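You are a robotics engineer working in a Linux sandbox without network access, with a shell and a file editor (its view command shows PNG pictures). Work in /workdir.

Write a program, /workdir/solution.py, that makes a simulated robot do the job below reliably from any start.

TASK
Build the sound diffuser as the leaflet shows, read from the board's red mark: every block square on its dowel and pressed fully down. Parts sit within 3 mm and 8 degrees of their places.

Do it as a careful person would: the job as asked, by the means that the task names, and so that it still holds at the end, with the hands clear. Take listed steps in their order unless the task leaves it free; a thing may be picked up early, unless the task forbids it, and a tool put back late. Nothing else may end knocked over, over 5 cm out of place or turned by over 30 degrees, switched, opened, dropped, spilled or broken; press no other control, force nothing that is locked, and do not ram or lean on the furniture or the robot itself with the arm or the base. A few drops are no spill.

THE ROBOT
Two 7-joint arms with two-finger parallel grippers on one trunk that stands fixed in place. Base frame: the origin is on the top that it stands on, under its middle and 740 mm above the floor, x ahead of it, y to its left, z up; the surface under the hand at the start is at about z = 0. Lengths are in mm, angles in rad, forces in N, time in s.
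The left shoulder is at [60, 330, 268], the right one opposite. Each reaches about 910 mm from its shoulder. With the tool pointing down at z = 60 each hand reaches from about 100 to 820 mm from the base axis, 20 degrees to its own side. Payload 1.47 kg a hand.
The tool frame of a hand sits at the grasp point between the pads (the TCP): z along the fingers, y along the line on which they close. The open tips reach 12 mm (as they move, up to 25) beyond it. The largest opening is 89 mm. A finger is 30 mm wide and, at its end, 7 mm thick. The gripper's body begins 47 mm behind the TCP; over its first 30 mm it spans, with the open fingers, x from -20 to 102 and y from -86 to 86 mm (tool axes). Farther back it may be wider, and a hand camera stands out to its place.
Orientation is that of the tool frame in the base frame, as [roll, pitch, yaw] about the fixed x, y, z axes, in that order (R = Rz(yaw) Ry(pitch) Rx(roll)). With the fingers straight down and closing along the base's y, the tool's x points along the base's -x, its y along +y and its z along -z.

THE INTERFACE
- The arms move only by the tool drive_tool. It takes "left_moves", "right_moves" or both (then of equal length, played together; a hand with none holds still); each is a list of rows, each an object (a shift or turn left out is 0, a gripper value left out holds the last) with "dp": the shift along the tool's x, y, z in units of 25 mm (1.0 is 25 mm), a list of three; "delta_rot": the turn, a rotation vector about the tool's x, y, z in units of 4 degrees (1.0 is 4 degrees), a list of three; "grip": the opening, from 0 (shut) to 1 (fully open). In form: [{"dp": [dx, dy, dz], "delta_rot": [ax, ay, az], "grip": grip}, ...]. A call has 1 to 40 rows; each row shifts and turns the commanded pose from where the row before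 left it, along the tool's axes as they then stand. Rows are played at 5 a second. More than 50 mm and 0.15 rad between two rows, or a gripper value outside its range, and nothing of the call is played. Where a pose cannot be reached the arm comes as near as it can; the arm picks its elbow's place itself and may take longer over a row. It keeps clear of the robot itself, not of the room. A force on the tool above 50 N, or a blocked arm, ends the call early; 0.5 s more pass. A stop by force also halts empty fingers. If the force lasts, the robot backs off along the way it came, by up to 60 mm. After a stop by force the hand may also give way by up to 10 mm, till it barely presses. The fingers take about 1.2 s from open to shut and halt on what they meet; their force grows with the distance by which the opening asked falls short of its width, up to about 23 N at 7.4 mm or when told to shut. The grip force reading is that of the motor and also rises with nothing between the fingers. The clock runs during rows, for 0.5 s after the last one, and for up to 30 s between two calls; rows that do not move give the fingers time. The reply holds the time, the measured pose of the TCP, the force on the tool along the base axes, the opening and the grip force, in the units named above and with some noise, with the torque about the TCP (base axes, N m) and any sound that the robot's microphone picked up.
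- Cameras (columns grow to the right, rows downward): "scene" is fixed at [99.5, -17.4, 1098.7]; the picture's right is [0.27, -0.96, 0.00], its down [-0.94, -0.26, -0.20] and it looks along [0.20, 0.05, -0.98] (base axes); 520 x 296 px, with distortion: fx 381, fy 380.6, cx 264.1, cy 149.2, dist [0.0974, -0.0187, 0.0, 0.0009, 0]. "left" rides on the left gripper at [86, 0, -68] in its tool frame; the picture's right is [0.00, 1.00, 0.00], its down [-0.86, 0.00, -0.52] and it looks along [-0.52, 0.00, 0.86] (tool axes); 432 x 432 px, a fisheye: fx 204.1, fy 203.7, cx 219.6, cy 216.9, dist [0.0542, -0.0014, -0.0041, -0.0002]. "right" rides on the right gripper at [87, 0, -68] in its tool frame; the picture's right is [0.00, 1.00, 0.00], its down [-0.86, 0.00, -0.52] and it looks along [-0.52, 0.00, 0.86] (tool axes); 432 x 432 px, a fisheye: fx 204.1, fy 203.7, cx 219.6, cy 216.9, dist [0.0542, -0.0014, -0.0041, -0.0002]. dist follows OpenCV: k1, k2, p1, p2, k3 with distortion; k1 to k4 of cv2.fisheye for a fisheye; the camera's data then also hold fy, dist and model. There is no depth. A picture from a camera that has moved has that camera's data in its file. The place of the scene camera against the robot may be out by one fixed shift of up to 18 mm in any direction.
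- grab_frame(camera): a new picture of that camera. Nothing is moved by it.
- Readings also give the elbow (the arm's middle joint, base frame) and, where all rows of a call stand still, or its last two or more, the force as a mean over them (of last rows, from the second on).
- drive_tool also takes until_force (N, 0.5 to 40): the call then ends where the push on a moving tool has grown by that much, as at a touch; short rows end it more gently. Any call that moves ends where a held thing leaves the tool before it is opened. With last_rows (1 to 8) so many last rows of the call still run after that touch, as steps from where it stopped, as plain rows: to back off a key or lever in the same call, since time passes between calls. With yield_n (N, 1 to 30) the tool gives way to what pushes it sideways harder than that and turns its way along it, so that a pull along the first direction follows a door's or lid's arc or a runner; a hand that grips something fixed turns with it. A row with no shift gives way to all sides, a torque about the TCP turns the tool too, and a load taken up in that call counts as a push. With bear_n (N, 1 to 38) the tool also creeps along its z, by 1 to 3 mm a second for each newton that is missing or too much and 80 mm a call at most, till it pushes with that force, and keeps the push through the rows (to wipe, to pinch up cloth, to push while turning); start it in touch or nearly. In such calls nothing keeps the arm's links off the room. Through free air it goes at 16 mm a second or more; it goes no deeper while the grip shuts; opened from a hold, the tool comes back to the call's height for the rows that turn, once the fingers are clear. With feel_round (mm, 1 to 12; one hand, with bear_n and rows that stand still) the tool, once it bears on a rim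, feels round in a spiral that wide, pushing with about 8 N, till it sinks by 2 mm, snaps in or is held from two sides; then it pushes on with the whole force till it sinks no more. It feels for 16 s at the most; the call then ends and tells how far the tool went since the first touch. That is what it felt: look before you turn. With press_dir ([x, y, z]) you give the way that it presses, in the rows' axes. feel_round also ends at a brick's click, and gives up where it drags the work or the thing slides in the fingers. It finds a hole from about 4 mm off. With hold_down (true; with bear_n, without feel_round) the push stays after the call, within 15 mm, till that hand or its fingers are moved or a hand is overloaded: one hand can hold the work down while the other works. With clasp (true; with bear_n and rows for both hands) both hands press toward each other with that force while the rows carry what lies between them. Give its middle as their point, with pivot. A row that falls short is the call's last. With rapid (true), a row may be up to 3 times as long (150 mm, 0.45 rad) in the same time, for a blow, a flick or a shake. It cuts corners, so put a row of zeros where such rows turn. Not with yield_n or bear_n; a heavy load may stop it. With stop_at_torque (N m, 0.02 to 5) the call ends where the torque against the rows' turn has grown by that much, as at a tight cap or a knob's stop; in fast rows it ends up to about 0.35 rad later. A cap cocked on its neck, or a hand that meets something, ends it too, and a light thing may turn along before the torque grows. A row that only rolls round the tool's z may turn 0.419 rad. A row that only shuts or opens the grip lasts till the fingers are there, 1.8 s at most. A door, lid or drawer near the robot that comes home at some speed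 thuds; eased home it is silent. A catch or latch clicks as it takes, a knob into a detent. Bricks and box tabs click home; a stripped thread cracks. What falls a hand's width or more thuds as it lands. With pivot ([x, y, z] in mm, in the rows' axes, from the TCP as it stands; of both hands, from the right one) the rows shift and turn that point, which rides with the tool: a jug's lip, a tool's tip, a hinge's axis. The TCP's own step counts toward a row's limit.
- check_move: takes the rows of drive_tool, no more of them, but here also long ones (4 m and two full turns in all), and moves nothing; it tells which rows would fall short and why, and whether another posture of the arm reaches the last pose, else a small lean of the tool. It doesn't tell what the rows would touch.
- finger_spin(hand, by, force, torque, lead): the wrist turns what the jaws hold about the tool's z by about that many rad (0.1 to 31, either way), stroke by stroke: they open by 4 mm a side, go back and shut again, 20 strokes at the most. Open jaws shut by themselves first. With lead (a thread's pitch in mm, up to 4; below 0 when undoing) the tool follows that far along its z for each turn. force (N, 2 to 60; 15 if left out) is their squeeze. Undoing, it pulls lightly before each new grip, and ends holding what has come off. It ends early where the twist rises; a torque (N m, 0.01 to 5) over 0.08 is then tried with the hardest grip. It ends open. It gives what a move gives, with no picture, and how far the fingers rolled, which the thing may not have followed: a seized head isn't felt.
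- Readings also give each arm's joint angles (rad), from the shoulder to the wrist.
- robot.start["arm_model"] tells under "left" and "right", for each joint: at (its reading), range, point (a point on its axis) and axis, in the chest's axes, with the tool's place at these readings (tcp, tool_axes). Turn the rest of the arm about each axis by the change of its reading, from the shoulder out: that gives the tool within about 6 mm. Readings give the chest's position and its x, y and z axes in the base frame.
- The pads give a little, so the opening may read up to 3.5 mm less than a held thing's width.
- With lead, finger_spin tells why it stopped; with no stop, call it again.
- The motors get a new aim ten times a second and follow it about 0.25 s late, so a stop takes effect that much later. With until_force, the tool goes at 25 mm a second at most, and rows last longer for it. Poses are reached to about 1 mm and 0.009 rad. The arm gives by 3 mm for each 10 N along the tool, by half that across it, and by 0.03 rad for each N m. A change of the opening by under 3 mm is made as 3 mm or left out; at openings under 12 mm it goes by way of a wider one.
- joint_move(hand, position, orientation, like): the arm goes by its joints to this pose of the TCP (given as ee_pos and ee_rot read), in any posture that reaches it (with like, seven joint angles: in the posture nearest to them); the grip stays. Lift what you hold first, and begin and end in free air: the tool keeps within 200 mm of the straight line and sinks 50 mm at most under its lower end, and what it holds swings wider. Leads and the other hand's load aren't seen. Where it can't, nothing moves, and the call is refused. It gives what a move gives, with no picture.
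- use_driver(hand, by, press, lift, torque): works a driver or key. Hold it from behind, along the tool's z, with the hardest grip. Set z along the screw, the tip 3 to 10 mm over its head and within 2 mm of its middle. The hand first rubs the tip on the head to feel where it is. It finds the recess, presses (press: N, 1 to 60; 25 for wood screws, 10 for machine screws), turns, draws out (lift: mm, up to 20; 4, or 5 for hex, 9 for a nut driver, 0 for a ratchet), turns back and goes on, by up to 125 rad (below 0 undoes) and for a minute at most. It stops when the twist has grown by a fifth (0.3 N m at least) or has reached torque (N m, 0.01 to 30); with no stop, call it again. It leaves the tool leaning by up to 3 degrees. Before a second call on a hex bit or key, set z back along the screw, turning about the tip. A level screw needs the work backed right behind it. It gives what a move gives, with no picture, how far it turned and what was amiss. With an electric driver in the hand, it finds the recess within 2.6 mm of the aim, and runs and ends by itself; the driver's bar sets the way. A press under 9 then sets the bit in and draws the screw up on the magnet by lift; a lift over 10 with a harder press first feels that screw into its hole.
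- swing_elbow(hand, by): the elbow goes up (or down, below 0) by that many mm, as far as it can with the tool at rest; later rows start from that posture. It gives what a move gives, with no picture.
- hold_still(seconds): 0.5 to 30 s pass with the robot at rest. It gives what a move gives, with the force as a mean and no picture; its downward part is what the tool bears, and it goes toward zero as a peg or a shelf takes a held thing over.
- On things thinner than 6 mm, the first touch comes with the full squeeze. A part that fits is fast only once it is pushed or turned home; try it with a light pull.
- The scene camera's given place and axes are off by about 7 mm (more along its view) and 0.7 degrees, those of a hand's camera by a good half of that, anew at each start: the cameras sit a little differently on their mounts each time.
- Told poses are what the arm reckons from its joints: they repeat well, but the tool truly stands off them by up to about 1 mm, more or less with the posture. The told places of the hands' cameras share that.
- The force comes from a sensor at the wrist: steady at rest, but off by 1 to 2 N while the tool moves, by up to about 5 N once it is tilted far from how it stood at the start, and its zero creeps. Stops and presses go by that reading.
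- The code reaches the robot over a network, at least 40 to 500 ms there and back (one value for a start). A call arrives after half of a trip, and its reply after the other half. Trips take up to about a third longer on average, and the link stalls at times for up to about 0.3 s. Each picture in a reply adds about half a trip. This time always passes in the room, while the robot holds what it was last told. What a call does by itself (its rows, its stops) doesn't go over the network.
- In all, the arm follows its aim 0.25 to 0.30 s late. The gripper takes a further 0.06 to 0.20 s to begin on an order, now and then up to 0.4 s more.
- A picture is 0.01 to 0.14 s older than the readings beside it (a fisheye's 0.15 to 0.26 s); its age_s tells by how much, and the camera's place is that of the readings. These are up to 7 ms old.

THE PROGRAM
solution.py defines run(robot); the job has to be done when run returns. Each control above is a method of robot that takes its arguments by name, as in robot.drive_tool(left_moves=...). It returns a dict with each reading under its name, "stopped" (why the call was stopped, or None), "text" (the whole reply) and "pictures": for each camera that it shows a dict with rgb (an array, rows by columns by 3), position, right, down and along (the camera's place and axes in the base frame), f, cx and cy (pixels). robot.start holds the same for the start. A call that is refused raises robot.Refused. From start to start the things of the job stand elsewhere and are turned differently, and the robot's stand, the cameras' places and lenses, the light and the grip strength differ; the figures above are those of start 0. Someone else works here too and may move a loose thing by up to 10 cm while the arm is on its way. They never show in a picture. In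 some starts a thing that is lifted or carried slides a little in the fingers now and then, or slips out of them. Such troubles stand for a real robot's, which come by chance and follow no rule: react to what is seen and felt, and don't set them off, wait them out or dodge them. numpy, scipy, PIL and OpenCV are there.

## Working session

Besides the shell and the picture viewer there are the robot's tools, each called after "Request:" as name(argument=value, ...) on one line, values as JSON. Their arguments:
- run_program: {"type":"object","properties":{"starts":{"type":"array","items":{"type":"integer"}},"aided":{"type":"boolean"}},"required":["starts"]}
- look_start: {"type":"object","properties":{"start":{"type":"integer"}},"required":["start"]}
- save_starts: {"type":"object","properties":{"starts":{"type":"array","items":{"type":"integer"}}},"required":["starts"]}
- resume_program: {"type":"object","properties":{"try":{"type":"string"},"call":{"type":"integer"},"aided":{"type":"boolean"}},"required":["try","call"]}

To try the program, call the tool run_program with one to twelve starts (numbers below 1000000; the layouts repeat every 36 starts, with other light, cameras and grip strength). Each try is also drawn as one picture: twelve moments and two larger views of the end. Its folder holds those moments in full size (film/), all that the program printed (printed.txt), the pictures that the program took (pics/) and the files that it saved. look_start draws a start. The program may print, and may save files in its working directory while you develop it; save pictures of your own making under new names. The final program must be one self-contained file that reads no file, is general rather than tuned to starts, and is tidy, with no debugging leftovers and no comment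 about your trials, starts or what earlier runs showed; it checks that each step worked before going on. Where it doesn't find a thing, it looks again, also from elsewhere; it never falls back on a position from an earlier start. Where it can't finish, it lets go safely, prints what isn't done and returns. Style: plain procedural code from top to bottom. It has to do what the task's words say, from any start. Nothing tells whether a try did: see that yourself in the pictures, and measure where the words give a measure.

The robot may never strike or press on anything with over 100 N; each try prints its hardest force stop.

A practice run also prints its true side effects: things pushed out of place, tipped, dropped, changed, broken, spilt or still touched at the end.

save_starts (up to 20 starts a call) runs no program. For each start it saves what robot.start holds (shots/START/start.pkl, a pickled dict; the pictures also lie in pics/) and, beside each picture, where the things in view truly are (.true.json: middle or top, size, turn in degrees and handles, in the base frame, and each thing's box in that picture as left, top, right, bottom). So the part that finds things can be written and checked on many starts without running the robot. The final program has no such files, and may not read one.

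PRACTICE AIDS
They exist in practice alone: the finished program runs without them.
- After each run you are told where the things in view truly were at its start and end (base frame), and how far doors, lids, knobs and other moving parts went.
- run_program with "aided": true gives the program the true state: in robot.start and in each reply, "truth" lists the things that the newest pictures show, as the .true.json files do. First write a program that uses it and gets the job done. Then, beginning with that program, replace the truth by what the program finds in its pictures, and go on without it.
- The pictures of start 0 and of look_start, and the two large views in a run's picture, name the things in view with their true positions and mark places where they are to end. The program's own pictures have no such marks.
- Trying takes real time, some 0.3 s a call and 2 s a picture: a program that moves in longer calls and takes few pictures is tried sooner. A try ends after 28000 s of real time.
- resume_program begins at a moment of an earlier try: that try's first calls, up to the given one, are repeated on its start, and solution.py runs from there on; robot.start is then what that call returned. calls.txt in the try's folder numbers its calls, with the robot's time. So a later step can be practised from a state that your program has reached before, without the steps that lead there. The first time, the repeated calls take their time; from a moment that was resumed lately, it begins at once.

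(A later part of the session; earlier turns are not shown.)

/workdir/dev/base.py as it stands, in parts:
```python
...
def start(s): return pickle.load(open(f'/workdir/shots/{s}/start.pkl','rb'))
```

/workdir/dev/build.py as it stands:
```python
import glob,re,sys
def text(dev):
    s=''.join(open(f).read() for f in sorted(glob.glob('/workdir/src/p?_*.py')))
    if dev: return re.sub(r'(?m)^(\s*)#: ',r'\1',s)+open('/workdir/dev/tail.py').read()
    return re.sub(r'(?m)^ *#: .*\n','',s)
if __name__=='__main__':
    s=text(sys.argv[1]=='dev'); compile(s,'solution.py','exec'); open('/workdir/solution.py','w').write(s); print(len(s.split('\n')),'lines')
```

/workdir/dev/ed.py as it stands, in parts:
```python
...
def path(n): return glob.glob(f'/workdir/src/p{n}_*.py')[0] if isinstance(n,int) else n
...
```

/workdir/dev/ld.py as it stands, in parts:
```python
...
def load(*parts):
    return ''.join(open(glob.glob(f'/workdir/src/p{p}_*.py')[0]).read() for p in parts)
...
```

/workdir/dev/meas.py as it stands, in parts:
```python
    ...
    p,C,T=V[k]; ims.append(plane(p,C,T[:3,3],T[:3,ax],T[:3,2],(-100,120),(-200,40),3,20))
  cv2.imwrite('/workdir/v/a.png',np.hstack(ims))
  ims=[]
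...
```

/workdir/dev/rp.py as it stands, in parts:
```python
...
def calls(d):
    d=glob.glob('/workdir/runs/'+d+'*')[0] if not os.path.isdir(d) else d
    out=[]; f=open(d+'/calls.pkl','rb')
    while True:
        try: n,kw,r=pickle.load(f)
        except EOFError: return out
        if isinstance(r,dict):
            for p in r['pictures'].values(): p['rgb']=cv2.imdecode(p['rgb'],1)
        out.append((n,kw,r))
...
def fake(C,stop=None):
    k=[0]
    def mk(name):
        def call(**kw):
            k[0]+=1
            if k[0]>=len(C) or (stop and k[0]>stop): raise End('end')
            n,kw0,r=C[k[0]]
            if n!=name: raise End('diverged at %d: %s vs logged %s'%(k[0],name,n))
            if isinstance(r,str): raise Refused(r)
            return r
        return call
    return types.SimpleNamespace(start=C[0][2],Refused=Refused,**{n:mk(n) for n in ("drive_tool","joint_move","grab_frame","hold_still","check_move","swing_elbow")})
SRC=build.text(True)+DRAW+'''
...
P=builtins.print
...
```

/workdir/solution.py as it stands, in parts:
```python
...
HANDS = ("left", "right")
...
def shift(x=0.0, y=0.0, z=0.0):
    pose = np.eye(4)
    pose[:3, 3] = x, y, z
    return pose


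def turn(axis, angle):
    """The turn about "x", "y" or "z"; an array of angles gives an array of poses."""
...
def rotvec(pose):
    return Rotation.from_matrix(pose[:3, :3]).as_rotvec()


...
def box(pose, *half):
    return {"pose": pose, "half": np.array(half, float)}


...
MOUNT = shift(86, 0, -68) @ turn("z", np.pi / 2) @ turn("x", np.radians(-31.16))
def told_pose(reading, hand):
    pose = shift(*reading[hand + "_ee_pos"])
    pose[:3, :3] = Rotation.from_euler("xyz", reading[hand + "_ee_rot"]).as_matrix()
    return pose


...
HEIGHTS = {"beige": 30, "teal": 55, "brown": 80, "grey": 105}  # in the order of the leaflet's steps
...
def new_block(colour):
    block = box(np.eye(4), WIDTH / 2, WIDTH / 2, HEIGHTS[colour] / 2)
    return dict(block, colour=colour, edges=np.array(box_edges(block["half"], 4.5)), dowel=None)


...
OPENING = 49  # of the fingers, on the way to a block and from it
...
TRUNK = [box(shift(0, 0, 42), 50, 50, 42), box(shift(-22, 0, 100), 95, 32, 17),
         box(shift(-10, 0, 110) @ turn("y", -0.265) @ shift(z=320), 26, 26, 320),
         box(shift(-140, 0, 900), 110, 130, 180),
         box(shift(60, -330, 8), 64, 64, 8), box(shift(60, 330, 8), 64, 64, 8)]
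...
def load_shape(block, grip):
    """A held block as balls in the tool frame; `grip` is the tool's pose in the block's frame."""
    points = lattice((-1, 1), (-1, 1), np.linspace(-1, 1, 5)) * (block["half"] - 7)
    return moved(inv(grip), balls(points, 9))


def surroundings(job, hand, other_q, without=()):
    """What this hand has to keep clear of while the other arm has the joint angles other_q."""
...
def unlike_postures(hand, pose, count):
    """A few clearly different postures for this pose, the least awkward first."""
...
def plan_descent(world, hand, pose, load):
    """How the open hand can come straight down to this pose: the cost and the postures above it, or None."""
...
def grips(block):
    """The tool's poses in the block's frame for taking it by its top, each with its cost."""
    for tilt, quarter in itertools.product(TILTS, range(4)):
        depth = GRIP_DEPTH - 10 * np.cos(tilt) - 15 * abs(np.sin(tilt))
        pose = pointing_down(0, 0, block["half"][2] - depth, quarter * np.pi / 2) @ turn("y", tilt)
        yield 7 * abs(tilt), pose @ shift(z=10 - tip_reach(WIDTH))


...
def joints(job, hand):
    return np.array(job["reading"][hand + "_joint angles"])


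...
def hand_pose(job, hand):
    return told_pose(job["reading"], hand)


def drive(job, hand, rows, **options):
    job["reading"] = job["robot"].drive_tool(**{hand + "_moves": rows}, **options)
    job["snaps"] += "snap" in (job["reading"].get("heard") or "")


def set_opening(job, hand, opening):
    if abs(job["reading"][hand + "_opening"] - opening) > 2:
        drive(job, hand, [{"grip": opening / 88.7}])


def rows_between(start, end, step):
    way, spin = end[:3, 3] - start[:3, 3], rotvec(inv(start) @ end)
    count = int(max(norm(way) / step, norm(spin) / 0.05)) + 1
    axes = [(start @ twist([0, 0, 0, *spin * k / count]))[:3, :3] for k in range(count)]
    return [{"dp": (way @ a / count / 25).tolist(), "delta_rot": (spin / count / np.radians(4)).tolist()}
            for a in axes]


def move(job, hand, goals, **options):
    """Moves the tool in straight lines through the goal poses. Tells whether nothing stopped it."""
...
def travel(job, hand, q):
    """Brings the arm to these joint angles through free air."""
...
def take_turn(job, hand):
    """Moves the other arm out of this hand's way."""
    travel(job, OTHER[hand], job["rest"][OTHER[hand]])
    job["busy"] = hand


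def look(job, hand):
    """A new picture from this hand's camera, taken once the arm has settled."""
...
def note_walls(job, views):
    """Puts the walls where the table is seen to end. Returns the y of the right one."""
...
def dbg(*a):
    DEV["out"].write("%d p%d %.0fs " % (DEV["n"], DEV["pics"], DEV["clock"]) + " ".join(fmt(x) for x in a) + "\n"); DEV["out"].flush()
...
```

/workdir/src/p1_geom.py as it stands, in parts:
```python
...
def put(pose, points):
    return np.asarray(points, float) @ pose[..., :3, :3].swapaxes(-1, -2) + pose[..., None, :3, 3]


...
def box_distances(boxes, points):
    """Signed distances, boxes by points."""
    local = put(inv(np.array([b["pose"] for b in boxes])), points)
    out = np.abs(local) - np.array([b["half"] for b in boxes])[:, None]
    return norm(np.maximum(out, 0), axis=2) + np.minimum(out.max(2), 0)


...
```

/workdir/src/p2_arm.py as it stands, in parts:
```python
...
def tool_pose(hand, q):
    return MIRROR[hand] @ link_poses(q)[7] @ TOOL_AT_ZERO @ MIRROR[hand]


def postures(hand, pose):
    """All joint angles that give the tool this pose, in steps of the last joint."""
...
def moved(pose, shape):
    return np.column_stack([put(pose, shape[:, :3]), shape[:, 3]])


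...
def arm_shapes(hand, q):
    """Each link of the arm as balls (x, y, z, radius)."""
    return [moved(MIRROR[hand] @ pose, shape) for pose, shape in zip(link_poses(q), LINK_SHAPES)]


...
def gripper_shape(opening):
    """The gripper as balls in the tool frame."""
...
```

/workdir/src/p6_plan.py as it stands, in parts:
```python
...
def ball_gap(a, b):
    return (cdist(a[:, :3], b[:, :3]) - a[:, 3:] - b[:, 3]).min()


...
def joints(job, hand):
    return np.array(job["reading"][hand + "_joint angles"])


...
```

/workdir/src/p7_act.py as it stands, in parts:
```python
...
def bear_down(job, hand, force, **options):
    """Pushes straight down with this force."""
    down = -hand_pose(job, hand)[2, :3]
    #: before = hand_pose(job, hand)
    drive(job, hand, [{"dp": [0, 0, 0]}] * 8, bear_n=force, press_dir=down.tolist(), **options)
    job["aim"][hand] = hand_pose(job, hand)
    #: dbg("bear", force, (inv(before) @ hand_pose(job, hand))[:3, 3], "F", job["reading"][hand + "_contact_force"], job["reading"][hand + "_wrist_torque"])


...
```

```bash
cd /workdir && grep -A1 STOCK runs/013_start41/dbg.txt | cut -c1-200 | head -5; grep WALLS runs/013_start41/dbg.txt | head -4; cat > dev/e2.py <<'E'

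def real_run(robot):
    h='left'; job={'robot':robot,'reading':robot.start,'aim':{h:told_pose(robot.start,h)},'snaps':0}
    T=hand_pose(job,h)
    still=[{'dp':[0,0,0]}]
    def rep(tag):
        r=job['reading']; job['aim'][h]=hand_pose(job,h); dbg('RES',tag,hand_pose(job,h)[:3,3]-T[:3,3],np.degrees(rotvec(hand_pose(job,h)@inv(T))),r[h+'_contact_force'],r[h+'_opening'],r.get('heard'),(r['stopped'] or '')[:60])
    if T[1,3]>200:
        for z in (-60,-90,-110,-137):
            dbg('RES',z,robot.check_move(left_moves=rows_between(T,shift(z=z)@T,10)))
        move(job,h,[shift(z=-107)@T],until_force=4); rep('down'); dbg('RES',joints(job,h))
        move(job,h,[shift(z=-107)@T]); rep('down'); dbg('RES',joints(job,h))
        dbg('RES',list(unlike_postures(h,shift(z=-107)@T,4)))
        return
    T[:3,3]=190.0,-28.76,54.83
    move(job,h,[shift(z=-6)@T],until_force=4); rep('touch')
    for n in (6,6,9,12,15,18):
        drive(job,h,still*6,bear_n=n,yield_n=1); rep('bear%d'%n)
        if n==12: job['reading']=robot.hold_still(seconds=1); rep('still')
    job['reading']=robot.hold_still(seconds=1); rep('still')
    drive(job,h,still); rep('row')
    drive(job,h,[{'dp':[0,0,-2/25]}]); rep('up2')
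    drive(job,h,still*4,bear_n=1,yield_n=1); rep('bear1')
    set_opening(job,h,49); rep('open')
E
python3 dev/build.py dev; cat dev/e2.py >> solution.py
```

```text
44 p14 57s STOCK 12 board [343.92 -340.61] -89.98 placed 0 blocks 18 clutter 35655
44 p14 57s     ((beige 279 -639 0.44) (beige 432 -547 0.39) (beige 434 2 0.37) (teal 178 -524 0.55) (teal 356 -118 0.53) (teal 159 -435 0.48) (teal 259 -141 0.47) (teal 488 -461 0.41) (brown 153 -91 0
--
156 p41 224s STOCK 12 board [343.44 -340.71] -89.99 placed 3 blocks 18 clutter 35620
156 p41 224s     ((teal 178 -524 0.56) (teal 356 -118 0.52) (teal 158 -435 0.48) (teal 259 -141 0.47) (teal 488 -461 0.39) (brown 153 -91 0.51) (brown 92 -537 0.44) (brown 315 -527 0.42) (brown 48 -61
4 p2 2s WALLS 739.00 -943.00
37 p12 47s WALLS 735.00 -939.00
44 p14 57s WALLS 743.00 -943.00
148 p39 213s WALLS 743.00 -935.00
1172 lines
```

Request:
resume_program(try="runs/010_start39", call=49, aided=true)

```text
start 39: the program ran to its end; ended at 100 s after 13 calls; force stops 0; side effects: none; picture: runs/014_start39/film.png
truly, at the start (base frame, mm): dowel board middle [266.0, -14.0, 16.0], turned 0.0 degrees; beige block middle [569.0, 249.0, 15.0], turned 76.0 degrees; beige block middle [492.0, -163.0, 15.0], turned -156.0 degrees; beige block middle [446.0, 186.0, 15.0], turned -91.0 degrees; beige block middle [435.0, -240.0, 15.0], turned 94.0 degrees; beige block middle [247.0, -174.0, 15.0], turned -161.0 degrees; teal block middle [80.0, 236.0, 28.0], turned -89.0 degrees; teal block middle [382.0, -162.0, 28.0], turned 155.0 degrees; teal block middle [147.0, 144.0, 28.0], turned -40.0 degrees; teal block middle [302.0, 295.0, 28.0], turned 169.0 degrees; teal block middle [295.0, 167.0, 28.0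], turned 114.0 degrees; brown block middle [608.0, -333.0, 40.0], turned 144.0 degrees; brown block middle [393.0, 301.0, 40.0], turned -90.0 degrees; brown block middle [473.0, -329.0, 40.0], turned 83.0 degrees; brown block middle [288.0, -425.0, 40.0], turned -60.0 degrees; brown block middle [253.0, -266.0, 40.0], turned -169.0 degrees
truly, at the end (base frame, mm): dowel board middle [266.0, -13.0, 16.0], turned 0.0 degrees; beige block middle [569.0, 249.0, 15.0], turned 76.0 degrees; beige block middle [492.0, -163.0, 15.0], turned -156.0 degrees; beige block middle [190.0, -26.0, 37.0], turned -180.0 degrees; beige block middle [435.0, -240.0, 15.0], turned 94.0 degrees; beige block middle [247.0, -174.0, 15.0], turned -161.0 degrees; teal block middle [80.0, 236.0, 28.0], turned -89.0 degrees; teal block middle [382.0, -162.0, 28.0], turned 155.0 degrees; teal block middle [147.0, 144.0, 28.0], turned -40.0 degrees; teal block middle [302.0, 295.0, 28.0], turned 169.0 degrees; teal block middle [295.0, 167.0, 28.0], turned 114.0 degrees; brown block middle [608.0, -333.0, 40.0], turned 144.0 degrees; brown block middle [393.0, 301.0, 40.0], turned -90.0 degrees; brown block middle [473.0, -329.0, 40.0], turned 83.0 degrees; brown block middle [288.0, -425.0, 40.0], turned -60.0 degrees; brown block middle [253.0, -266.0, 40.0], turned -169.0 degrees
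clock 100 real 15
```

Request:
resume_program(try="runs/013_start36", call=178, aided=true)

```text
start 36: the program ran to its end; ended at 309 s after 6 calls; force stops 0; side effects: none; picture: runs/015_start36/film.png
truly, at the start (base frame, mm): dowel board middle [331.0, 82.0, 16.0], turned -84.0 degrees; beige block middle [439.0, 353.0, 15.0], turned 44.0 degrees; beige block middle [494.0, 15.0, 15.0], turned 16.0 degrees; beige block middle [169.0, 303.0, 15.0], turned -36.0 degrees; beige block middle [288.0, -99.0, 15.0], turned -153.0 degrees; beige block middle [167.0, -156.0, 15.0], turned 56.0 degrees; teal block middle [89.0, 97.0, 28.0], turned 2.0 degrees; teal block middle [345.0, -238.0, 28.0], turned -167.0 degrees; teal block middle [299.0, 453.0, 28.0], turned 77.0 degrees; teal block middle [316.0, 380.0, 28.0], turned 79.0 degrees; teal block middle [469.0, 250.0, 28.0], turned -61.0 degrees; brown block middle [508.0, -273.0, 40.0], turned -7.0 degrees; brown block middle [389.0, -91.0, 40.0], turned 141.0 degrees; brown block middle [358.0, 254.0, 40.0], turned 16.0 degrees; brown block middle [429.0, -276.0, 40.0], turned 54.0 degrees; brown block middle [480.0, -124.0, 40.0], turned -123.0 degrees
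truly, at the end (base frame, mm): dowel board middle [331.0, 82.0, 16.0], turned -84.0 degrees; beige block middle [283.0, 39.0, 36.0], turned 96.0 degrees; beige block middle [310.0, 156.0, 36.0], turned 96.0 degrees; beige block middle [169.0, 303.0, 15.0], turned -36.0 degrees; beige block middle [355.0, 85.0, 36.0], turned -174.0 degrees; beige block middle [389.0, 126.0, 36.0], turned 6.0 degrees; teal block middle [89.0, 97.0, 28.0], turned 2.0 degrees; teal block middle [345.0, -238.0, 28.0], turned -167.0 degrees; teal block middle [299.0, 453.0, 28.0], turned 77.0 degrees; teal block middle [316.0, 380.0, 28.0], turned 79.0 degrees; teal block middle [469.0, 250.0, 28.0], turned -61.0 degrees; brown block middle [508.0, -273.0, 40.0], turned -7.0 degrees; brown block middle [389.0, -91.0, 40.0], turned 141.0 degrees; brown block middle [358.0, 254.0, 40.0], turned 16.0 degrees; brown block middle [429.0, -276.0, 40.0], turned 54.0 degrees; brown block middle [480.0, -124.0, 40.0], turned -123.0 degrees
clock 309 real 4
```

```bash
cd /workdir && grep -hE "RES" runs/014*/dbg.txt runs/015*/dbg.txt | cut -c1-520
```

```text
1 p0 82s RES touch [-0.30 0.06 1.97] [0.00 -0.00 -0.00] (-0.10 -0.10 1.00) 37.10 None stopped in row 3 (left hand): the force on the tool changed 
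2 p0 84s RES bear6 [-0.30 0.06 1.77] [-0.07 -0.11 -0.00] (-0.60 1.20 7.00) 37.10 None 
3 p0 85s RES bear6 [-0.40 0.16 1.87] [-0.30 -0.12 -0.00] (-0.10 -0.60 5.80) 37.10 None 
4 p0 87s RES bear9 [-0.40 0.06 1.77] [-0.18 -0.12 -0.00] (-0.60 0.40 8.30) 37.10 None 
5 p0 89s RES bear12 [-0.40 0.16 1.67] [-0.41 -0.17 -0.00] (-0.40 0.50 11.90) 37.10 None 
6 p0 91s RES still [-0.40 0.16 1.67] [-0.41 -0.17 -0.00] (-0.50 0.50 11.80) 37.10 None 
7 p0 92s RES bear15 [-0.40 0.26 1.57] [-0.47 -0.23 -0.00] (-0.90 0.90 15.60) 37.10 None 
8 p0 94s RES bear18 [-0.60 0.26 1.47] [-0.58 -0.40 0.05] (0.90 0.90 17.10) 37.10 None 
9 p0 96s RES still [-0.60 0.26 1.47] [-0.58 -0.40 0.05] (0.70 1.10 17.30) 36.80 None 
10 p0 96s RES row [-0.60 0.26 1.47] [-0.58 -0.40 0.05] (0.60 1.00 17.00) 36.80 None 
11 p0 97s RES up2 [-0.90 0.76 1.37] [-0.70 -0.40 -0.01] (-0.40 -0.10 13.20) 36.80 None 
12 p0 99s RES bear1 [-1.40 2.46 1.87] [-0.30 -0.29 -0.00] (0.70 -2.60 2.20) 36.80 None 
13 p0 100s RES open [-1.80 3.46 0.57] [0.17 -0.11 0.00] (0.30 -0.20 0.20) 49.30 None 
1 p0 0s RES -60 {'stopped': None, 'text': 'every row is in reach', 'every row is in reach': '', 'truth': [{'name': 'dowel board', 'centre': [331.0, 82.0, 16.0], 'size': [220.0, 190.0, 32.0], 'yaw': -84.0, 'tilt': 0, 'foot_top_z': [0.0, 32.0]}, {'name': 'beige block', 'centre': [283.0, 39.0, 36.0], 'size': [37.0, 37.0, 30.0], 'yaw': 96.0, 'tilt': 0, 'foot_top_z': [21.0, 51.0]}, {'name': 'beige block', 'centre': [310.0, 156.0, 36.0], 'size': [37.0, 37.0, 30.0], 'yaw': 96.0, 'tilt': 0, 'foot_top_z': [21.0, 51.0]}, {'n
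2 p0 0s RES -90 {'stopped': None, 'text': "left hand would fall short: row 8, 9, 10 (row 8: the arm would meet the robot's body; short by 9.0 mm and 0.0 rad; no clear posture reaches the last pose from here)", 'left hand would fall short': "row 8, 9, 10 (row 8: the arm would meet the robot's body; short by 9.0 mm and 0.0 rad; no clear posture reaches the last pose from here)", 'truth': [{'name': 'dowel board', 'centre': [331.0, 82.0, 16.0], 'size': [220.0, 190.0, 32.0], 'yaw': -84.0, 'tilt': 0, 'foot_top_z': [0.0, 
3 p0 0s RES -110 {'stopped': None, 'text': "left hand would fall short: row 8, 9, 10, 11, 12 (row 8: the arm would meet the robot's body; short by 9.0 mm and 0.0 rad; no clear posture reaches the last pose from here)", 'left hand would fall short': "row 8, 9, 10, 11, 12 (row 8: the arm would meet the robot's body; short by 9.0 mm and 0.0 rad; no clear posture reaches the last pose from here)", 'truth': [{'name': 'dowel board', 'centre': [331.0, 82.0, 16.0], 'size': [220.0, 190.0, 32.0], 'yaw': -84.0, 'tilt': 0, 'fo
4 p0 0s RES -137 {'stopped': None, 'text': "left hand would fall short: row 7, 8, 9, 10, 11, 12, 13, 14 (row 7: the arm would meet the robot's body; short by 6.0 mm and 0.0 rad; no clear posture reaches the last pose from here)", 'left hand would fall short': "row 7, 8, 9, 10, 11, 12, 13, 14 (row 7: the arm would meet the robot's body; short by 6.0 mm and 0.0 rad; no clear posture reaches the last pose from here)", 'truth': [{'name': 'dowel board', 'centre': [331.0, 82.0, 16.0], 'size': [220.0, 190.0, 32.0], 'yaw':
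5 p0 308s RES down [-0.60 -0.20 -62.30] [-0.00 0.00 -0.00] (0.40 0.60 0.70) 49.70 None 
5 p0 308s RES [-0.43 -0.73 -0.00 3.02 0.28 1.41 0.39]
6 p0 309s RES down [-0.40 -0.10 -62.10] [-0.00 0.00 -0.00] (0.50 0.50 0.80) 49.70 None 
6 p0 309s RES [-0.43 -0.74 -0.00 3.02 0.28 1.41 0.39]
6 p0 309s RES ([-0.39 -0.55 -0.01 3.07 0.31 1.18 0.33] [-0.11 -0.59 -0.37 3.08 0.12 1.15 0.49] [0.16 -0.68 -0.74 3.08 -0.12 1.15 0.68] [-0.72 -0.58 0.38 3.06 0.50 1.25 0.18])
```

```bash
cd /workdir/dev && cat > a5.py <<'E'
from rp import *
exec(SRC)
from scipy.optimize import nnls
def jac(h,q):
    T=tool_pose(h,q); return np.array([np.r_[(tool_pose(h,q+1e-4*e)-T)[:3,3],rotvec(tool_pose(h,q+1e-4*e)@inv(T))]/1e-4 for e in np.eye(7)]).T
A=[];b=[];D=[]
for d in sorted(glob.glob('/workdir/runs/013*')):
    C=calls(d)
    for k,(n,kw,r) in enumerate(C):
        if kw.get('bear_n')==29:
            h='left' if 'left_moves' in kw else 'right'; r0=C[k-1][2]; j=k+(C[k+1][1].get('bear_n')==37); r=C[j][2]; r2=C[j+1][2]
            if r[h+'_opening']>5: continue
            T0,T1,T2=[told_pose(x,h) for x in (r0,r,r2)]
            up=norm(np.sum([x['dp'] for x in C[j+1][1][h+'_moves']],0))*25
            de=np.r_[T1[:2,3]-T0[:2,3],T1[2,3]-(T2[2,3]-up),rotvec(T1@inv(T0))]
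            w=np.r_[np.subtract(r[h+'_contact_force'],r0[h+'_contact_force']),1000*np.subtract(r[h+'_wrist_torque'],r0[h+'_wrist_torque'])]
            J=jac(h,np.array(r[h+'_joint angles'])); W=np.array([1,1,1,150,150,150])
            A.append(J*(J.T@w)*W[:,None]); b.append(de*W); D.append((J,w,de,[C[i][2].get('heard') for i in range(k,j+1)],T1[2,3]))
c,_=nnls(np.vstack(A),np.concatenate(b)); P(c*1e6)
for J,w,de,hd,z in D:
    v=(J*c)@J.T[:,2]; P(int(z),w[:3],de[:3],((J*c)@J.T@w)[:3],'dir',v[:3]*10,hd)
E
python3 a5.py
```

```text
[ 1.71  2.98  0.    0.34  0.    8.73 41.56]
75 [-8.9  7.1 29.5] [ 0.8  -0.5  11.16] [ 1.92 -1.14  5.51] dir [ 3.26 -2.25  3.65] ['snap']
75 [-11.2   6.2  29.1] [ 0.8  -0.7  12.11] [ 2.06 -1.38  9.15] dir [ 3.74 -2.28  5.3 ] ['snap']
75 [ -7.7 -11.2  29.3] [ 1.1   0.6  14.63] [ 2.46  2.58 16.97] dir [3.11 4.09 8.68] ['snap']
77 [-9.3  8.1 28.9] [ 0.7  -0.8  10.78] [-0.61 -1.02  7.95] dir [ 2.5  -2.31  4.26] ['snap']
77 [-13.5  -8.7  36. ] [ 0.7   1.1  14.69] [-0.94  0.05 10.11] dir [2.83 1.66 4.32] [None, 'snap']
79 [-11.5  14.2  37.7] [ 1.2  -1.9  22.38] [ 3.1  -2.57 30.29] dir [ 2.72 -3.73 10.38] [None, None]
77 [-13.5  -7.3  37.3] [ 0.9   0.1  14.09] [-0.72  0.28 10.38] dir [2.77 1.21 4.05] [None, 'snap']
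76 [-7.9 -8.  28.4] [ 0.7   0.9  12.16] [2.26 1.84 8.84] dir [3.22 3.   5.2 ] ['snap']
76 [-10.5  -7.7  29.2] [ 0.9  0.7 12.4] [ 2.87  1.31 11.06] dir [3.86 2.4  6.  ] ['snap']
76 [-8.8 -8.6 29.5] [ 1.5   0.5  11.68] [3.06 1.15 8.74] dir [3.57 2.25 4.79] ['snap']
76 [-8.8 -8.5 29.5] [ 1.3  1.1 10.3] [1.58 0.67 4.49] dir [3.13 2.07 3.18] ['snap']
79 [-13.3  -6.5  36.9] [ 1.9   0.3  14.48] [-0.03  0.16  8.5 ] dir [2.84 0.91 3.48] [None, None]
101 [-9.4 -7.9 29.4] [ 1.2   1.   13.35] [ 2.47  2.05 11.67] dir [3.17 2.72 5.87] ['snap']
101 [ -7.  -11.5  29.9] [ 1.    0.9  12.15] [1.73 0.7  6.97] dir [2.75 2.58 4.09] ['snap']
101 [-9.3 -9.8 28.8] [ 1.4   0.5  11.57] [1.47 0.46 6.78] dir [3.13 2.21 4.22] ['snap']
102 [-11.6  -6.5  37.9] [ 3.4  -0.1  18.34] [ 5.14  1.82 14.02] dir [3.76 1.65 5.33] [None, None]
75 [-4.4 11.2 29.1] [ 0.4 -2.2 12.4] [ 1.33 -2.66  9.23] dir [ 1.68 -4.03  5.22] ['snap']
75 [ -5.1 -14.2  30.8] [ 0.9   1.2  11.77] [ 1.57  1.73 10.97] dir [2.   4.1  6.01] ['snap']
75 [ -7.5 -10.8  30.1] [ 1.   1.2 12.8] [ 1.69  2.54 10.49] dir [2.41 3.71 5.59] ['snap']
75 [-7.4 -9.6 28.8] [ 0.5   0.7  11.62] [1.79 1.4  7.66] dir [2.93 3.08 4.73] ['snap']
75 [-7.7 10.5 29.5] [ 1.3  -0.7  12.64] [ 2.74 -1.89 11.88] dir [ 3.17 -3.36  6.3 ] ['snap']
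100 [-5.1 12.4 29.4] [ 0.6  -1.1  11.34] [ 0.65 -1.22  7.54] dir [ 1.55 -3.5   4.43] ['snap']
101 [-8.  12.2 36.6] [ 0.4  -3.3  17.87] [ 1.7  -4.39 16.52] dir [ 1.91 -3.87  6.46] [None, None]
101 [-6.1  9.9 36. ] [ 0.6  -3.4  17.92] [ 2.91 -5.07 15.75] dir [ 2.13 -3.74  6.11] [None, None]
101 [ -9.4 -11.3  38.2] [ 0.3   3.5  18.31] [ 1.9   5.22 19.19] dir [2.26 3.83 7.03] [None, None]
104 [-6.1  8.  28. ] [ 0.2  -1.4  12.45] [-0.83  4.75 17.97] dir [ 0.74 -0.71  6.88] ['snap']
125 [-3.1 12.5 29.3] [ 0.8  -1.2  11.82] [ 0.89 -0.78  6.45] dir [ 1.53 -3.11  3.85] ['snap']
75 [-14.   -3.4  30.9] [ 0.7   0.2  11.52] [0.3  0.04 3.82] dir [3.7  0.84 3.19] ['snap']
75 [-10.9  -1.1  29.1] [ 0.9   0.1  11.43] [3.32 0.11 7.8 ] dir [4.19 0.26 4.47] ['snap']
```

```bash
cd /workdir && cat > dev/e3.py <<'E'

def real_run(robot):
    job = {"robot": robot, "reading": robot.start, "busy": "right", "held": None, "grip": None,
           "aim": {hand: told_pose(robot.start, hand) for hand in HANDS}, "cameras": {hand: {"mount": MOUNT, "zoom": 1.0} for hand in HANDS},
           "snaps": 0, "fixtures": TRUNK, "clutter": KDTree(np.zeros((0, 3))), "board": None, "blocks": [], "pattern": None}
    note_walls(job, [look(job, hand) for hand in HANDS]); h='right'; take_turn(job,h); set_opening(job,h,OPENING)
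    rng=np.random.default_rng(int(abs(sum(robot.start['right_ee_pos']))*10)); out=[]
    W=surroundings(job,h,job['rest']['left']); job['fixtures']=TRUNK+[box(shift(500,0,50),380,1000,62),box(shift(650,0,130),160,1000,140)]
    while len(out)<70:
        b=new_block(rng.choice(list(HEIGHTS))); r,a=rng.uniform(85,190),rng.uniform(-1.6,1.6)
        b['pose']=shift(60+r*np.cos(a),-330+r*np.sin(a),b['half'][2])@turn('z',rng.uniform(0,7))
        opts=[(c+p['cost']+rng.uniform(0,2),n,g,p) for n,(c,g) in enumerate(grips(b)) for p in [plan_descent(W,h,b['pose']@g,load_shape(b,g))] if p]
        if not opts: continue
        c,n,g,p=min(opts,key=lambda o:o[0])
        try: travel(job,h,p['empty'])
        except (RuntimeError,robot.Refused) as e: out.append((b,n,g,p,None,str(e))); continue
        t=robot.check_move(right_moves=rows_between(hand_pose(job,h),b['pose']@g,5))['text']
        out.append((b,n,g,p,joints(job,h),t)); pickle.dump(out,open('cm.pkl','wb'))
E
python3 dev/build.py dev; cat dev/e3.py >> solution.py
```

```text
1172 lines
```

Request:
run_program(starts=[41,42], aided=true)

```text
start 41: the program ran to its end; ended at 247 s after 165 calls; force stops 0; side effects: none; picture: runs/016_start41/film.png
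truly, at the start (base frame, mm): dowel board middle [343.0, -340.0, 16.0], turned -90.0 degrees; beige block middle [123.0, -255.0, 15.0], turned -168.0 degrees; beige block middle [390.0, -763.0, 15.0], turned -127.0 degrees; beige block middle [434.0, 2.0, 15.0], turned -127.0 degrees; beige block middle [432.0, -546.0, 15.0], turned 158.0 degrees; beige block middle [280.0, -638.0, 15.0], turned 2.0 degrees; teal block middle [355.0, -119.0, 28.0], turned -118.0 degrees; teal block middle [178.0, -524.0, 28.0], turned 62.0 degrees; teal block middle [158.0, -435.0, 28.0], turned -141.0 degrees; teal block middle [259.0, -142.0, 28.0], turned 170.0 degrees; teal block middle [487.0, -461.0, 28.0], turned 139.0 degrees; brown block middle [50.0, -616.0, 40.0], turned 162.0 degrees; brown block middle [153.0, -92.0, 40.0], turned 31.0 degrees; brown block middle [93.0, -537.0, 40.0], turned -146.0 degrees; brown block middle [315.0, -526.0, 40.0], turned 91.0 degrees; brown block middle [280.0, -766.0, 40.0], turned 39.0 degrees
truly, at the end (base frame, mm): dowel board middle [343.0, -340.0, 16.0], turned -90.0 degrees; beige block middle [123.0, -255.0, 15.0], turned -168.0 degrees; beige block middle [390.0, -763.0, 15.0], turned -127.0 degrees; beige block middle [434.0, 2.0, 15.0], turned -127.0 degrees; beige block middle [432.0, -546.0, 15.0], turned 158.0 degrees; beige block middle [280.0, -638.0, 15.0], turned 2.0 degrees; teal block middle [355.0, -119.0, 28.0], turned -118.0 degrees; teal block middle [178.0, -524.0, 28.0], turned 62.0 degrees; teal block middle [158.0, -435.0, 28.0], turned -141.0 degrees; teal block middle [259.0, -142.0, 28.0], turned 170.0 degrees; teal block middle [487.0, -461.0, 28.0], turned 139.0 degrees; brown block middle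 [50.0, -616.0, 40.0], turned 162.0 degrees; brown block middle [153.0, -92.0, 40.0], turned 31.0 degrees; brown block middle [93.0, -537.0, 40.0], turned -146.0 degrees; brown block middle [315.0, -526.0, 40.0], turned 91.0 degrees; brown block middle [280.0, -766.0, 40.0], turned 39.0 degrees
clock 246 real 163

start 42: the program ran to its end; ended at 244 s after 167 calls; force stops 0; side effects: none; picture: runs/016_start42/film.png
truly, at the start (base frame, mm): dowel board middle [289.0, -336.0, 16.0], turned 3.0 degrees; beige block middle [406.0, -32.0, 15.0], turned 33.0 degrees; beige block middle [349.0, -486.0, 15.0], turned 137.0 degrees; beige block middle [141.0, 44.0, 15.0], turned -68.0 degrees; beige block middle [204.0, -560.0, 15.0], turned 131.0 degrees; beige block middle [429.0, -519.0, 15.0], turned -38.0 degrees; teal block middle [335.0, -166.0, 28.0], turned 35.0 degrees; teal block middle [476.0, -589.0, 28.0], turned -56.0 degrees; teal block middle [295.0, -102.0, 28.0], turned 106.0 degrees; teal block middle [307.0, -21.0, 28.0], turned 165.0 degrees; teal block middle [151.0, -134.0, 28.0], turned -118.0 degrees; brown block middle [395.0, -740.0, 40.0], turned -38.0 degrees; brown block middle [476.0, -279.0, 40.0], turned -92.0 degrees; brown block middle [493.0, -444.0, 40.0], turned -128.0 degrees; brown block middle [456.0, -359.0, 40.0], turned -18.0 degrees; brown block middle [88.0, -552.0, 40.0], turned 41.0 degrees
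truly, at the end (base frame, mm): dowel board middle [289.0, -336.0, 16.0], turned 3.0 degrees; beige block middle [406.0, -32.0, 15.0], turned 33.0 degrees; beige block middle [349.0, -486.0, 15.0], turned 137.0 degrees; beige block middle [141.0, 44.0, 15.0], turned -68.0 degrees; beige block middle [204.0, -560.0, 15.0], turned 131.0 degrees; beige block middle [429.0, -519.0, 15.0], turned -38.0 degrees; teal block middle [335.0, -166.0, 28.0], turned 35.0 degrees; teal block middle [476.0, -589.0, 28.0], turned -56.0 degrees; teal block middle [295.0, -102.0, 28.0], turned 106.0 degrees; teal block middle [307.0, -21.0, 28.0], turned 165.0 degrees; teal block middle [151.0, -134.0, 28.0], turned -118.0 degrees; brown block middle [395.0, -740.0, 40.0], turned -38.0 degrees; brown block middle [476.0, -279.0, 40.0], turned -92.0 degrees; brown block middle [493.0, -444.0, 40.0], turned -128.0 degrees; brown block middle [456.0, -359.0, 40.0], turned -18.0 degrees; brown block middle [88.0, -552.0, 40.0], turned 41.0 degrees
clock 244 real 171
```

```bash
cd /workdir/dev && cat > a6.py <<'E'
from rp import *
import re
exec(SRC); h='right'; G=[];B=[]
def feats(q):
    L=arm_shapes(h,q)+[moved(tool_pose(h,q),gripper_shape(OPENING))]
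    return [q[3]*100]+[ball_gap(L[i],np.vstack(L[:3])) for i in (4,5,6,7)]+[ball_gap(L[7],np.vstack(L[3:5])),(box_distances(TRUNK,np.vstack(L[2:])[:,:3])-np.vstack(L[2:])[:,3]).min()]
for f in glob.glob('/workdir/runs/016*/cm.pkl'):
    for b,n,g,p,q,t in pickle.load(open(f,'rb')):
        if q is None: P('travel',p['empty'],t[:200]); continue
        T0,T1=tool_pose(h,q),b['pose']@g; N=int(norm(T1[:3,3]-T0[:3,3])/5)+1
        m=re.search(r'\(row (\d+): ([^;]*)',t); last=int(m[1]) if m else N; F=[]
        for k in range(1,last+1):
            Q=postures(h,shift(z=(T0[2,3]-T1[2,3])*(1-k/N))@T1)
            if len(Q): q=Q[norm(Q-q,axis=1).argmin()]
            F.append(feats(q))
        F=np.array(F)
        if m: B.append(F[-1]); P('BAD',n,last,N,F[-1].round(),q,m[2][:40])
        else: G.append(np.r_[F[:,0].max(),F[:,1:].min(0)])
G=np.array(G); P(len(G),len(B)); P(np.sort(G[:,0])[-8:].round()); P(np.sort(G,0)[:6,1:].T.round())
E
python3 a6.py
```

```text
BAD 2 11 28 [286.  41.  91.  42.  14. 120.  85.] [ 2.28 -0.57 -0.46  2.86  2.81 -0.83 -1.28] the arm would meet the robot's body
BAD 1 5 28 [290.  41.  84.  46.  13.  74. 111.] [ 0.08 -1.06 -0.74  2.9   2.47 -1.25 -0.59] the arm would meet the robot's body
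BAD 1 12 28 [295.  41.  63.  47.  22.  89.  82.] [ 0.04 -1.02 -0.87  2.95  2.34 -1.15  0.08] the arm would meet the robot's body
travel [ 2.7  -1.67 -0.66  2.93 -0.55  2.01  0.63] it found no way there; nothing moved
BAD 24 15 23 [295.  41.  77. 103.  32. 178.  63.] [ 0.28 -0.56 -0.02  2.95 -0.    1.37  0.02] the arm would meet the robot's body
BAD 3 11 23 [296.  41.  57.  47.  16.  74.  86.] [ 1.31 -1.16 -0.9   2.96  2.29 -1.28 -0.25] the arm would meet the robot's body
travel [ 1.28 -0.79 -0.01  2.85 -0.12  1.69 -0.17] it found no way there; nothing moved
BAD 18 16 18 [306.  39.  58.  75.  33. 177.  57.] [-0.68 -0.8  -0.09  3.06  0.04  1.31  0.23] the arm would meet the robot's body
travel [ 0.94 -0.58 -0.31  2.77  2.85 -1.14 -0.33] it found no way there; nothing moved
travel [ 0.62 -0.77  0.02  2.83 -0.1   1.68 -0.17] it found no way there; nothing moved
travel [ 1.35 -1.06 -0.64  2.85  2.57 -1.29 -1.98] it found no way there; nothing moved
travel [ 0.21 -1.53 -0.66  2.93 -0.5   1.83  0.92] it found no way there; nothing moved
BAD 16 14 18 [305.  40.  59.  72.  26. 175.  69.] [ 0.6  -0.88 -0.2   3.05 -0.24  1.41 -0.1 ] the arm would meet the robot's body
travel [-0.26 -1.33 -0.69  2.91 -0.31  1.76  0.98] it found no way there; nothing moved
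travel [-0.34 -1.03 -0.02  2.92  0.09  1.67  0.24] it found no way there; nothing moved
travel [-0.97 -1.02 -0.01  2.91 -0.05  1.68 -0.1 ] it found no way there; nothing moved
BAD 3 11 23 [287.  41.  89.  39.  23. 118.  81.] [ 1.23 -0.6  -0.47  2.87  2.79 -0.85 -1.53] the arm would meet the robot's body
travel [ 0.74 -0.8   0.    2.85  0.12  1.69  0.19] it found no way there; nothing moved
travel [ 0.58 -1.24 -0.64  2.91  2.53 -1.43 -2.47] it found no way there; nothing moved
travel [-0.46 -1.   -0.01  2.91  0.07  1.66  0.2 ] it found no way there; nothing moved
travel [ 0.35 -1.02 -0.01  2.92  0.07  1.68  0.19] it found no way there; nothing moved
travel [-1.5  -1.09  0.4   2.9   0.28  1.75 -0.2 ] it found no way there; nothing moved
BAD 24 16 28 [297.  41.  73.  97.  23. 178.  58.] [ 1.38 -0.58 -0.02  2.97  0.05  1.35  0.08] the arm would meet the robot's body
travel [ 0.26 -1.23  0.49  2.93  0.31  1.56  2.32] it found no way there; nothing moved
travel [-1.1  -0.77 -0.    2.83  0.11  1.68  0.17] it found no way there; nothing moved
BAD 26 16 28 [295.  41.  77. 106.  30. 178.  55.] [-0.5  -0.54 -0.05  2.95  0.05  1.34  0.11] the arm would meet the robot's body
travel [ 1.02 -1.39 -0.79  2.85  2.55 -1.49 -1.03] it found no way there; nothing moved
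travel [ 0.49 -1.04 -0.64  2.85  2.58 -1.28 -1.64] it found no way there; nothing moved
travel [ 0.47 -1.27 -0.82  2.82  2.36 -1.5   0.93] it found no way there; nothing moved
travel [ 0.06 -1.03 -0.    2.92  0.03  1.69  0.07] it found no way there; nothing moved
travel [-1.17 -1.25 -0.56  2.94 -0.18  1.68  0.94] it found no way there; nothing moved
travel [ 1.83 -1.07 -0.09  2.93 -0.2   1.7  -0.26] it found no way there; nothing moved
BAD 17 15 18 [304.  40.  61.  77.  37. 177.  71.] [-0.28 -0.8   0.03  3.04 -0.06  1.33 -0.16] the arm would meet the robot's body
travel [ 1.1  -0.61 -1.05  2.7  -0.06  1.73 -2.56] it found no way there; nothing moved
travel [ 1.06 -0.58  0.    2.78  0.16  1.72  0.18] it found no way there; nothing moved
travel [ 1.01 -1.25 -0.89  2.77  2.31 -1.5   1.21] it found no way there; nothing moved
travel [ 0.61 -0.79  0.    2.85 -0.09  1.69 -0.15] it found no way there; nothing moved
travel [ 0.81 -1.13 -0.67  2.87  2.53 -1.35 -2.29] it found no way there; nothing moved
travel [ 1.73 -0.89 -0.59  2.81  2.66 -1.18 -2.15] it found no way there; nothing moved
100 11
[308. 308. 308. 308. 308. 308. 308. 308.]
[[13. 15. 17. 19. 21. 22.]
 [15. 17. 17. 19. 21. 23.]
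 [30. 32. 33. 36. 37. 39.]
 [17. 22. 23. 23. 25. 25.]
 [44. 46. 46. 47. 49. 52.]
 [14. 15. 16. 19. 24. 24.]]
```

```bash
cd /workdir/dev && cat > a6.py <<'E'
from rp import *
import re
exec(SRC); h='right'; G=[];B=[];R=[];OKH=[]
for f in glob.glob('/workdir/runs/016*/cm.pkl')+glob.glob('/workdir/runs/01[7-9]*/cm.pkl'):
    for b,n,g,p,q,t in pickle.load(open(f,'rb')):
        if q is None: continue
        T0,T1=tool_pose(h,q),b['pose']@g; N=int(norm(T1[:3,3]-T0[:3,3])/5)+1
        m=re.search(r'\(row (\d+): ([^;]*)',t); last=int(m[1]) if m else N; F=[]
        for k in range(1,last+1):
            Q=postures(h,shift(z=(T0[2,3]-T1[2,3])*(1-k/N))@T1)
            if len(Q): q=Q[norm(Q-q,axis=1).argmin()]
            F.append(q)
        if m: B.append(F[-1]); G+=F[:-1]
        else: G+=F
    C=calls(os.path.dirname(f)); prev=None
    for n,kw,r in C:
        if n=='joint_move' and kw['hand']==h:
            if isinstance(r,str): R.append((prev,np.array(kw['like'])))
            else: OKH.append((prev,np.array(r[h+'_joint angles']))); prev=OKH[-1][1]
pickle.dump((G,B,R,OKH),open('self.pkl','wb'))
def feats(q):
    L=arm_shapes(h,q); T=tool_pose(h,q); col=np.vstack(L[:3])
    pts=put(T,[(0,0,20),(0,0,0),(0,0,-40),(0,0,-80),(0,0,-130),(86,0,-75)])
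    return np.r_[(cdist(pts,col[:,:3])-col[:,3]).min(1),ball_gap(moved(T,gripper_shape(OPENING)),col),ball_gap(np.vstack(L[5:]),col),T[2,3],np.degrees(np.arcsin(T[2,0]))].round()
P('bad'); P(np.array([feats(q) for q in B]))
P('refused'); P(np.array([np.r_[feats(q),feats(p)[[1,6]]] for p,q in R]))
F=np.array([feats(q) for p,q in OKH]); P('hover ok'); P(F[np.argsort(F[:,1])[:6]]); P(F[np.argsort(F[:,6])[:6]])
F=np.array([feats(q) for q in G]); P('good'); P(F[np.argsort(F[:,1])[:24:4]]); P(F[np.argsort(F[:,6])[:24:4]])
E
python3 a6.py
```

```text
bad
[[ 86.  86.  84.  84.  84. 127.  14.  42. 117.  -0.]
 [ 84.  84.  83.  82.  82. 127.  13.  46. 146.   0.]
 [ 91.  91.  89.  89.  89.  87.  22.  47. 112.  -0.]
 [ 44.  54.  77.  98. 127. 168.  32.  77. 102. -35.]
 [ 91.  92.  89.  89.  90. 122.  16.  47. 117.  -0.]
 [ 57.  65.  80.  94. 115. 169.  33.  58.  98. -25.]
 [ 54.  60.  75.  89. 108. 162.  26.  59. 108. -25.]
 [ 83.  84.  81.  81.  81. 140.  23.  39. 117.   0.]
 [ 39.  50.  72.  93. 121. 162.  23.  73.  97. -35.]
 [ 48.  59.  81. 101. 129. 170.  30.  77.  97. -35.]
 [ 58.  65.  81.  95. 116. 171.  37.  61. 103. -25.]]
refused
[[ 54.  57.  65.  73.  86. 152.  19.  61. 174. -12.  86.  54.]
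 [ 38.  48.  68.  90. 117. 155.  12.  93. 175. -35. 255. 169.]
 [ 61.  62.  66.  72.  81.  49.  12.  54. 174.  12. 355. 193.]
 [ 42.  52.  73.  94. 122. 160.  17.  95. 175. -35.  81.  48.]
 [ 77.  76.  76.  77.  80. 162.  16.  50. 171.  -0. 349. 204.]
 [ 66.  69.  78.  86.  99. 168.  29.  73. 174. -12. 142. 103.]
 [ 44.  50.  64.  79. 100. 149.  14.  77. 175. -25.  58.  24.]
 [ 43.  50.  65.  81. 102. 153.  16.  80. 175. -25.  58.  24.]
 [ 38.  46.  62.  79. 101. 153.  19.  80. 175. -25. 138.  99.]
 [ 38.  48.  68.  89. 116. 154.  11.  92. 175. -35. 357. 204.]
 [ 67.  66.  66.  67.  71. 138.  13.  41. 171.  -0. 361. 211.]
 [ 44.  51.  67.  84. 105. 157.  20.  83. 175. -25. 361. 211.]
 [ 40.  47.  63.  80. 101. 153.  17.  79. 175. -25.  99.  59.]
 [ 40.  48.  61.  63.  83. 144.  12.  62. 175. -25.  99.  59.]
 [143. 141. 138. 141. 156.  70.  46. 123. 235.  -6.  95.  28.]
 [ 90.  93.  95.  90.  99.  39.  17.  61. 174.  12. 196. 136.]
 [ 42.  52.  73.  95. 122. 160.  17.  95. 175. -35. 196. 136.]
 [ 56.  58.  64.  71.  83. 143.  21.  57. 174. -12. 361. 206.]
 [ 76.  75.  75.  76.  79. 158.  18.  49. 171.  -0. 350. 203.]
 [108. 107. 107. 108. 111.  45.  24.  78. 171.  -0. 355. 199.]
 [ 36.  44.  61.  78. 100. 153.  20.  78. 175. -25.  54.  28.]
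 [ 50.  54.  66.  79.  98. 144.  15.  75. 175. -25.  63.  35.]
 [ 45.  50.  63.  77.  97. 145.  12.  74. 175. -25. 122.  84.]
 [ 39.  52.  80. 111. 150.  67.  11. 115. 173.  58. 136.  94.]
 [ 40.  51.  75. 100. 131. 153.  11. 103. 176. -45. 136.  94.]
 [127. 126. 127. 127. 129.  45.  23.  96. 171.   0.  96.  29.]
 [ 36.  46.  67.  89. 117. 155.  12.  93. 175. -35.  80.  46.]
 [ 77.  76.  76.  77.  80. 157.  21.  50. 171.   0. 134.  35.]
 [ 82.  80.  81.  81.  85. 167.  21.  54. 171.  -0. 353. 190.]]
hover ok
[[ 37.  48.  70.  93. 122. 160.  20.  95. 176. -35.]
 [ 40.  52.  75.  98. 127. 165.  29.  98. 175. -35.]
 [ 46.  52.  66.  81. 101. 150.  16.  79. 175. -25.]
 [ 41.  53.  75.  98. 127. 166.  27.  98. 176. -35.]
 [ 46.  54.  71.  87. 109. 162.  28.  85. 174. -25.]
 [ 46.  56.  79. 101. 130. 168.  27.  98. 175. -35.]]
[[ 83.  82.  82.  83.  86. 127.  14.  55. 170.  -0.]
 [ 85.  84.  84.  84.  87. 127.  14.  57. 171.   0.]
 [ 46.  52.  66.  81. 101. 150.  16.  79. 175. -25.]
 [ 90.  89.  89.  90.  93. 105.  17.  62. 171.   0.]
 [ 37.  48.  70.  93. 122. 160.  20.  95. 176. -35.]
 [ 90.  89.  89.  90.  93.  84.  22.  61. 171.  -0.]]
good
[[ 39.  48.  70.  93. 121. 160.  21.  92. 166. -35.]
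 [ 39.  49.  71.  93. 121. 160.  22.  87. 151. -35.]
 [ 40.  50.  72.  93. 121. 162.  22.  74. 102. -35.]
 [ 39.  50.  72.  93. 122. 162.  22.  76. 112. -35.]
 [ 43.  52.  75.  98. 127. 166.  31.  93. 160. -35.]
 [ 43.  52.  75.  98. 127. 166.  30.  95. 165. -35.]]
[[ 84.  83.  82.  82.  83. 126.  13.  48. 151.   0.]
 [ 87.  86.  84.  84.  84. 127.  14.  47. 141.   0.]
 [ 86.  84.  84.  84.  85. 127.  15.  51. 156.  -0.]
 [ 91.  91.  90.  89.  89. 118.  16.  53. 147.  -0.]
 [ 86.  84.  84.  84.  86. 127.  16.  53. 161.  -0.]
 [ 92.  91.  89.  90.  89. 122.  17.  50. 137.  -0.]]
```

```bash
cd /workdir/dev && cat > a7.py <<'E'
from rp import *
exec(SRC); h='right'
G,B,R,OKH=pickle.load(open('self.pkl','rb'))
im=np.full((1000,1400,3),255,np.uint8)
for k,(QS,col) in enumerate(((G+[q for p,q in OKH],(0,170,0)),)):
  for q in QS:
    S=moved(tool_pose(h,q),gripper_shape(OPENING)); r=norm(S[:,:2]-[60,-330],axis=1)-S[:,3]
    for a,z in zip(r,S[:,2]):
        if a<230 and 0<z<330: im[int(995-z*3),int(a*3)]=col
for q in B:
    S=moved(tool_pose(h,q),gripper_shape(OPENING)); r=norm(S[:,:2]-[60,-330],axis=1)-S[:,3]; i=r.argmin()
    cv2.circle(im,(int(r[i]*3),int(995-S[i,2]*3)),5,(0,0,255),2)
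    P(np.round([r[i],S[i,2],np.degrees(np.arctan2(S[i,1]+330,S[i,0]-60))]))
for x in range(0,230,20): cv2.putText(im,str(x),(x*3,15),0,.4,(0,0,0)); cv2.line(im,(x*3,0),(x*3,1000),(220,220,220))
for z in range(0,330,20): cv2.putText(im,str(z),(0,995-z*3),0,.4,(0,0,0))
C=calls('013_start36'); im[100:800,700:]=cv2.resize(C[182][2]['pictures']['left']['rgb'][...,::-1],(700,700))
cv2.imwrite('/workdir/v/a.png',im)
E
python3 a7.py
```

```text
[ 62. 172.  77.]
[ 61. 201. -91.]
[ 70. 167. -67.]
[77. 93. -2.]
[ 64. 173. -20.]
[ 78.  84. -46.]
[71. 94. 23.]
[ 71. 173.   5.]
[67. 87. 70.]
[ 75.  87. -40.]
[81. 89. -8.]
```

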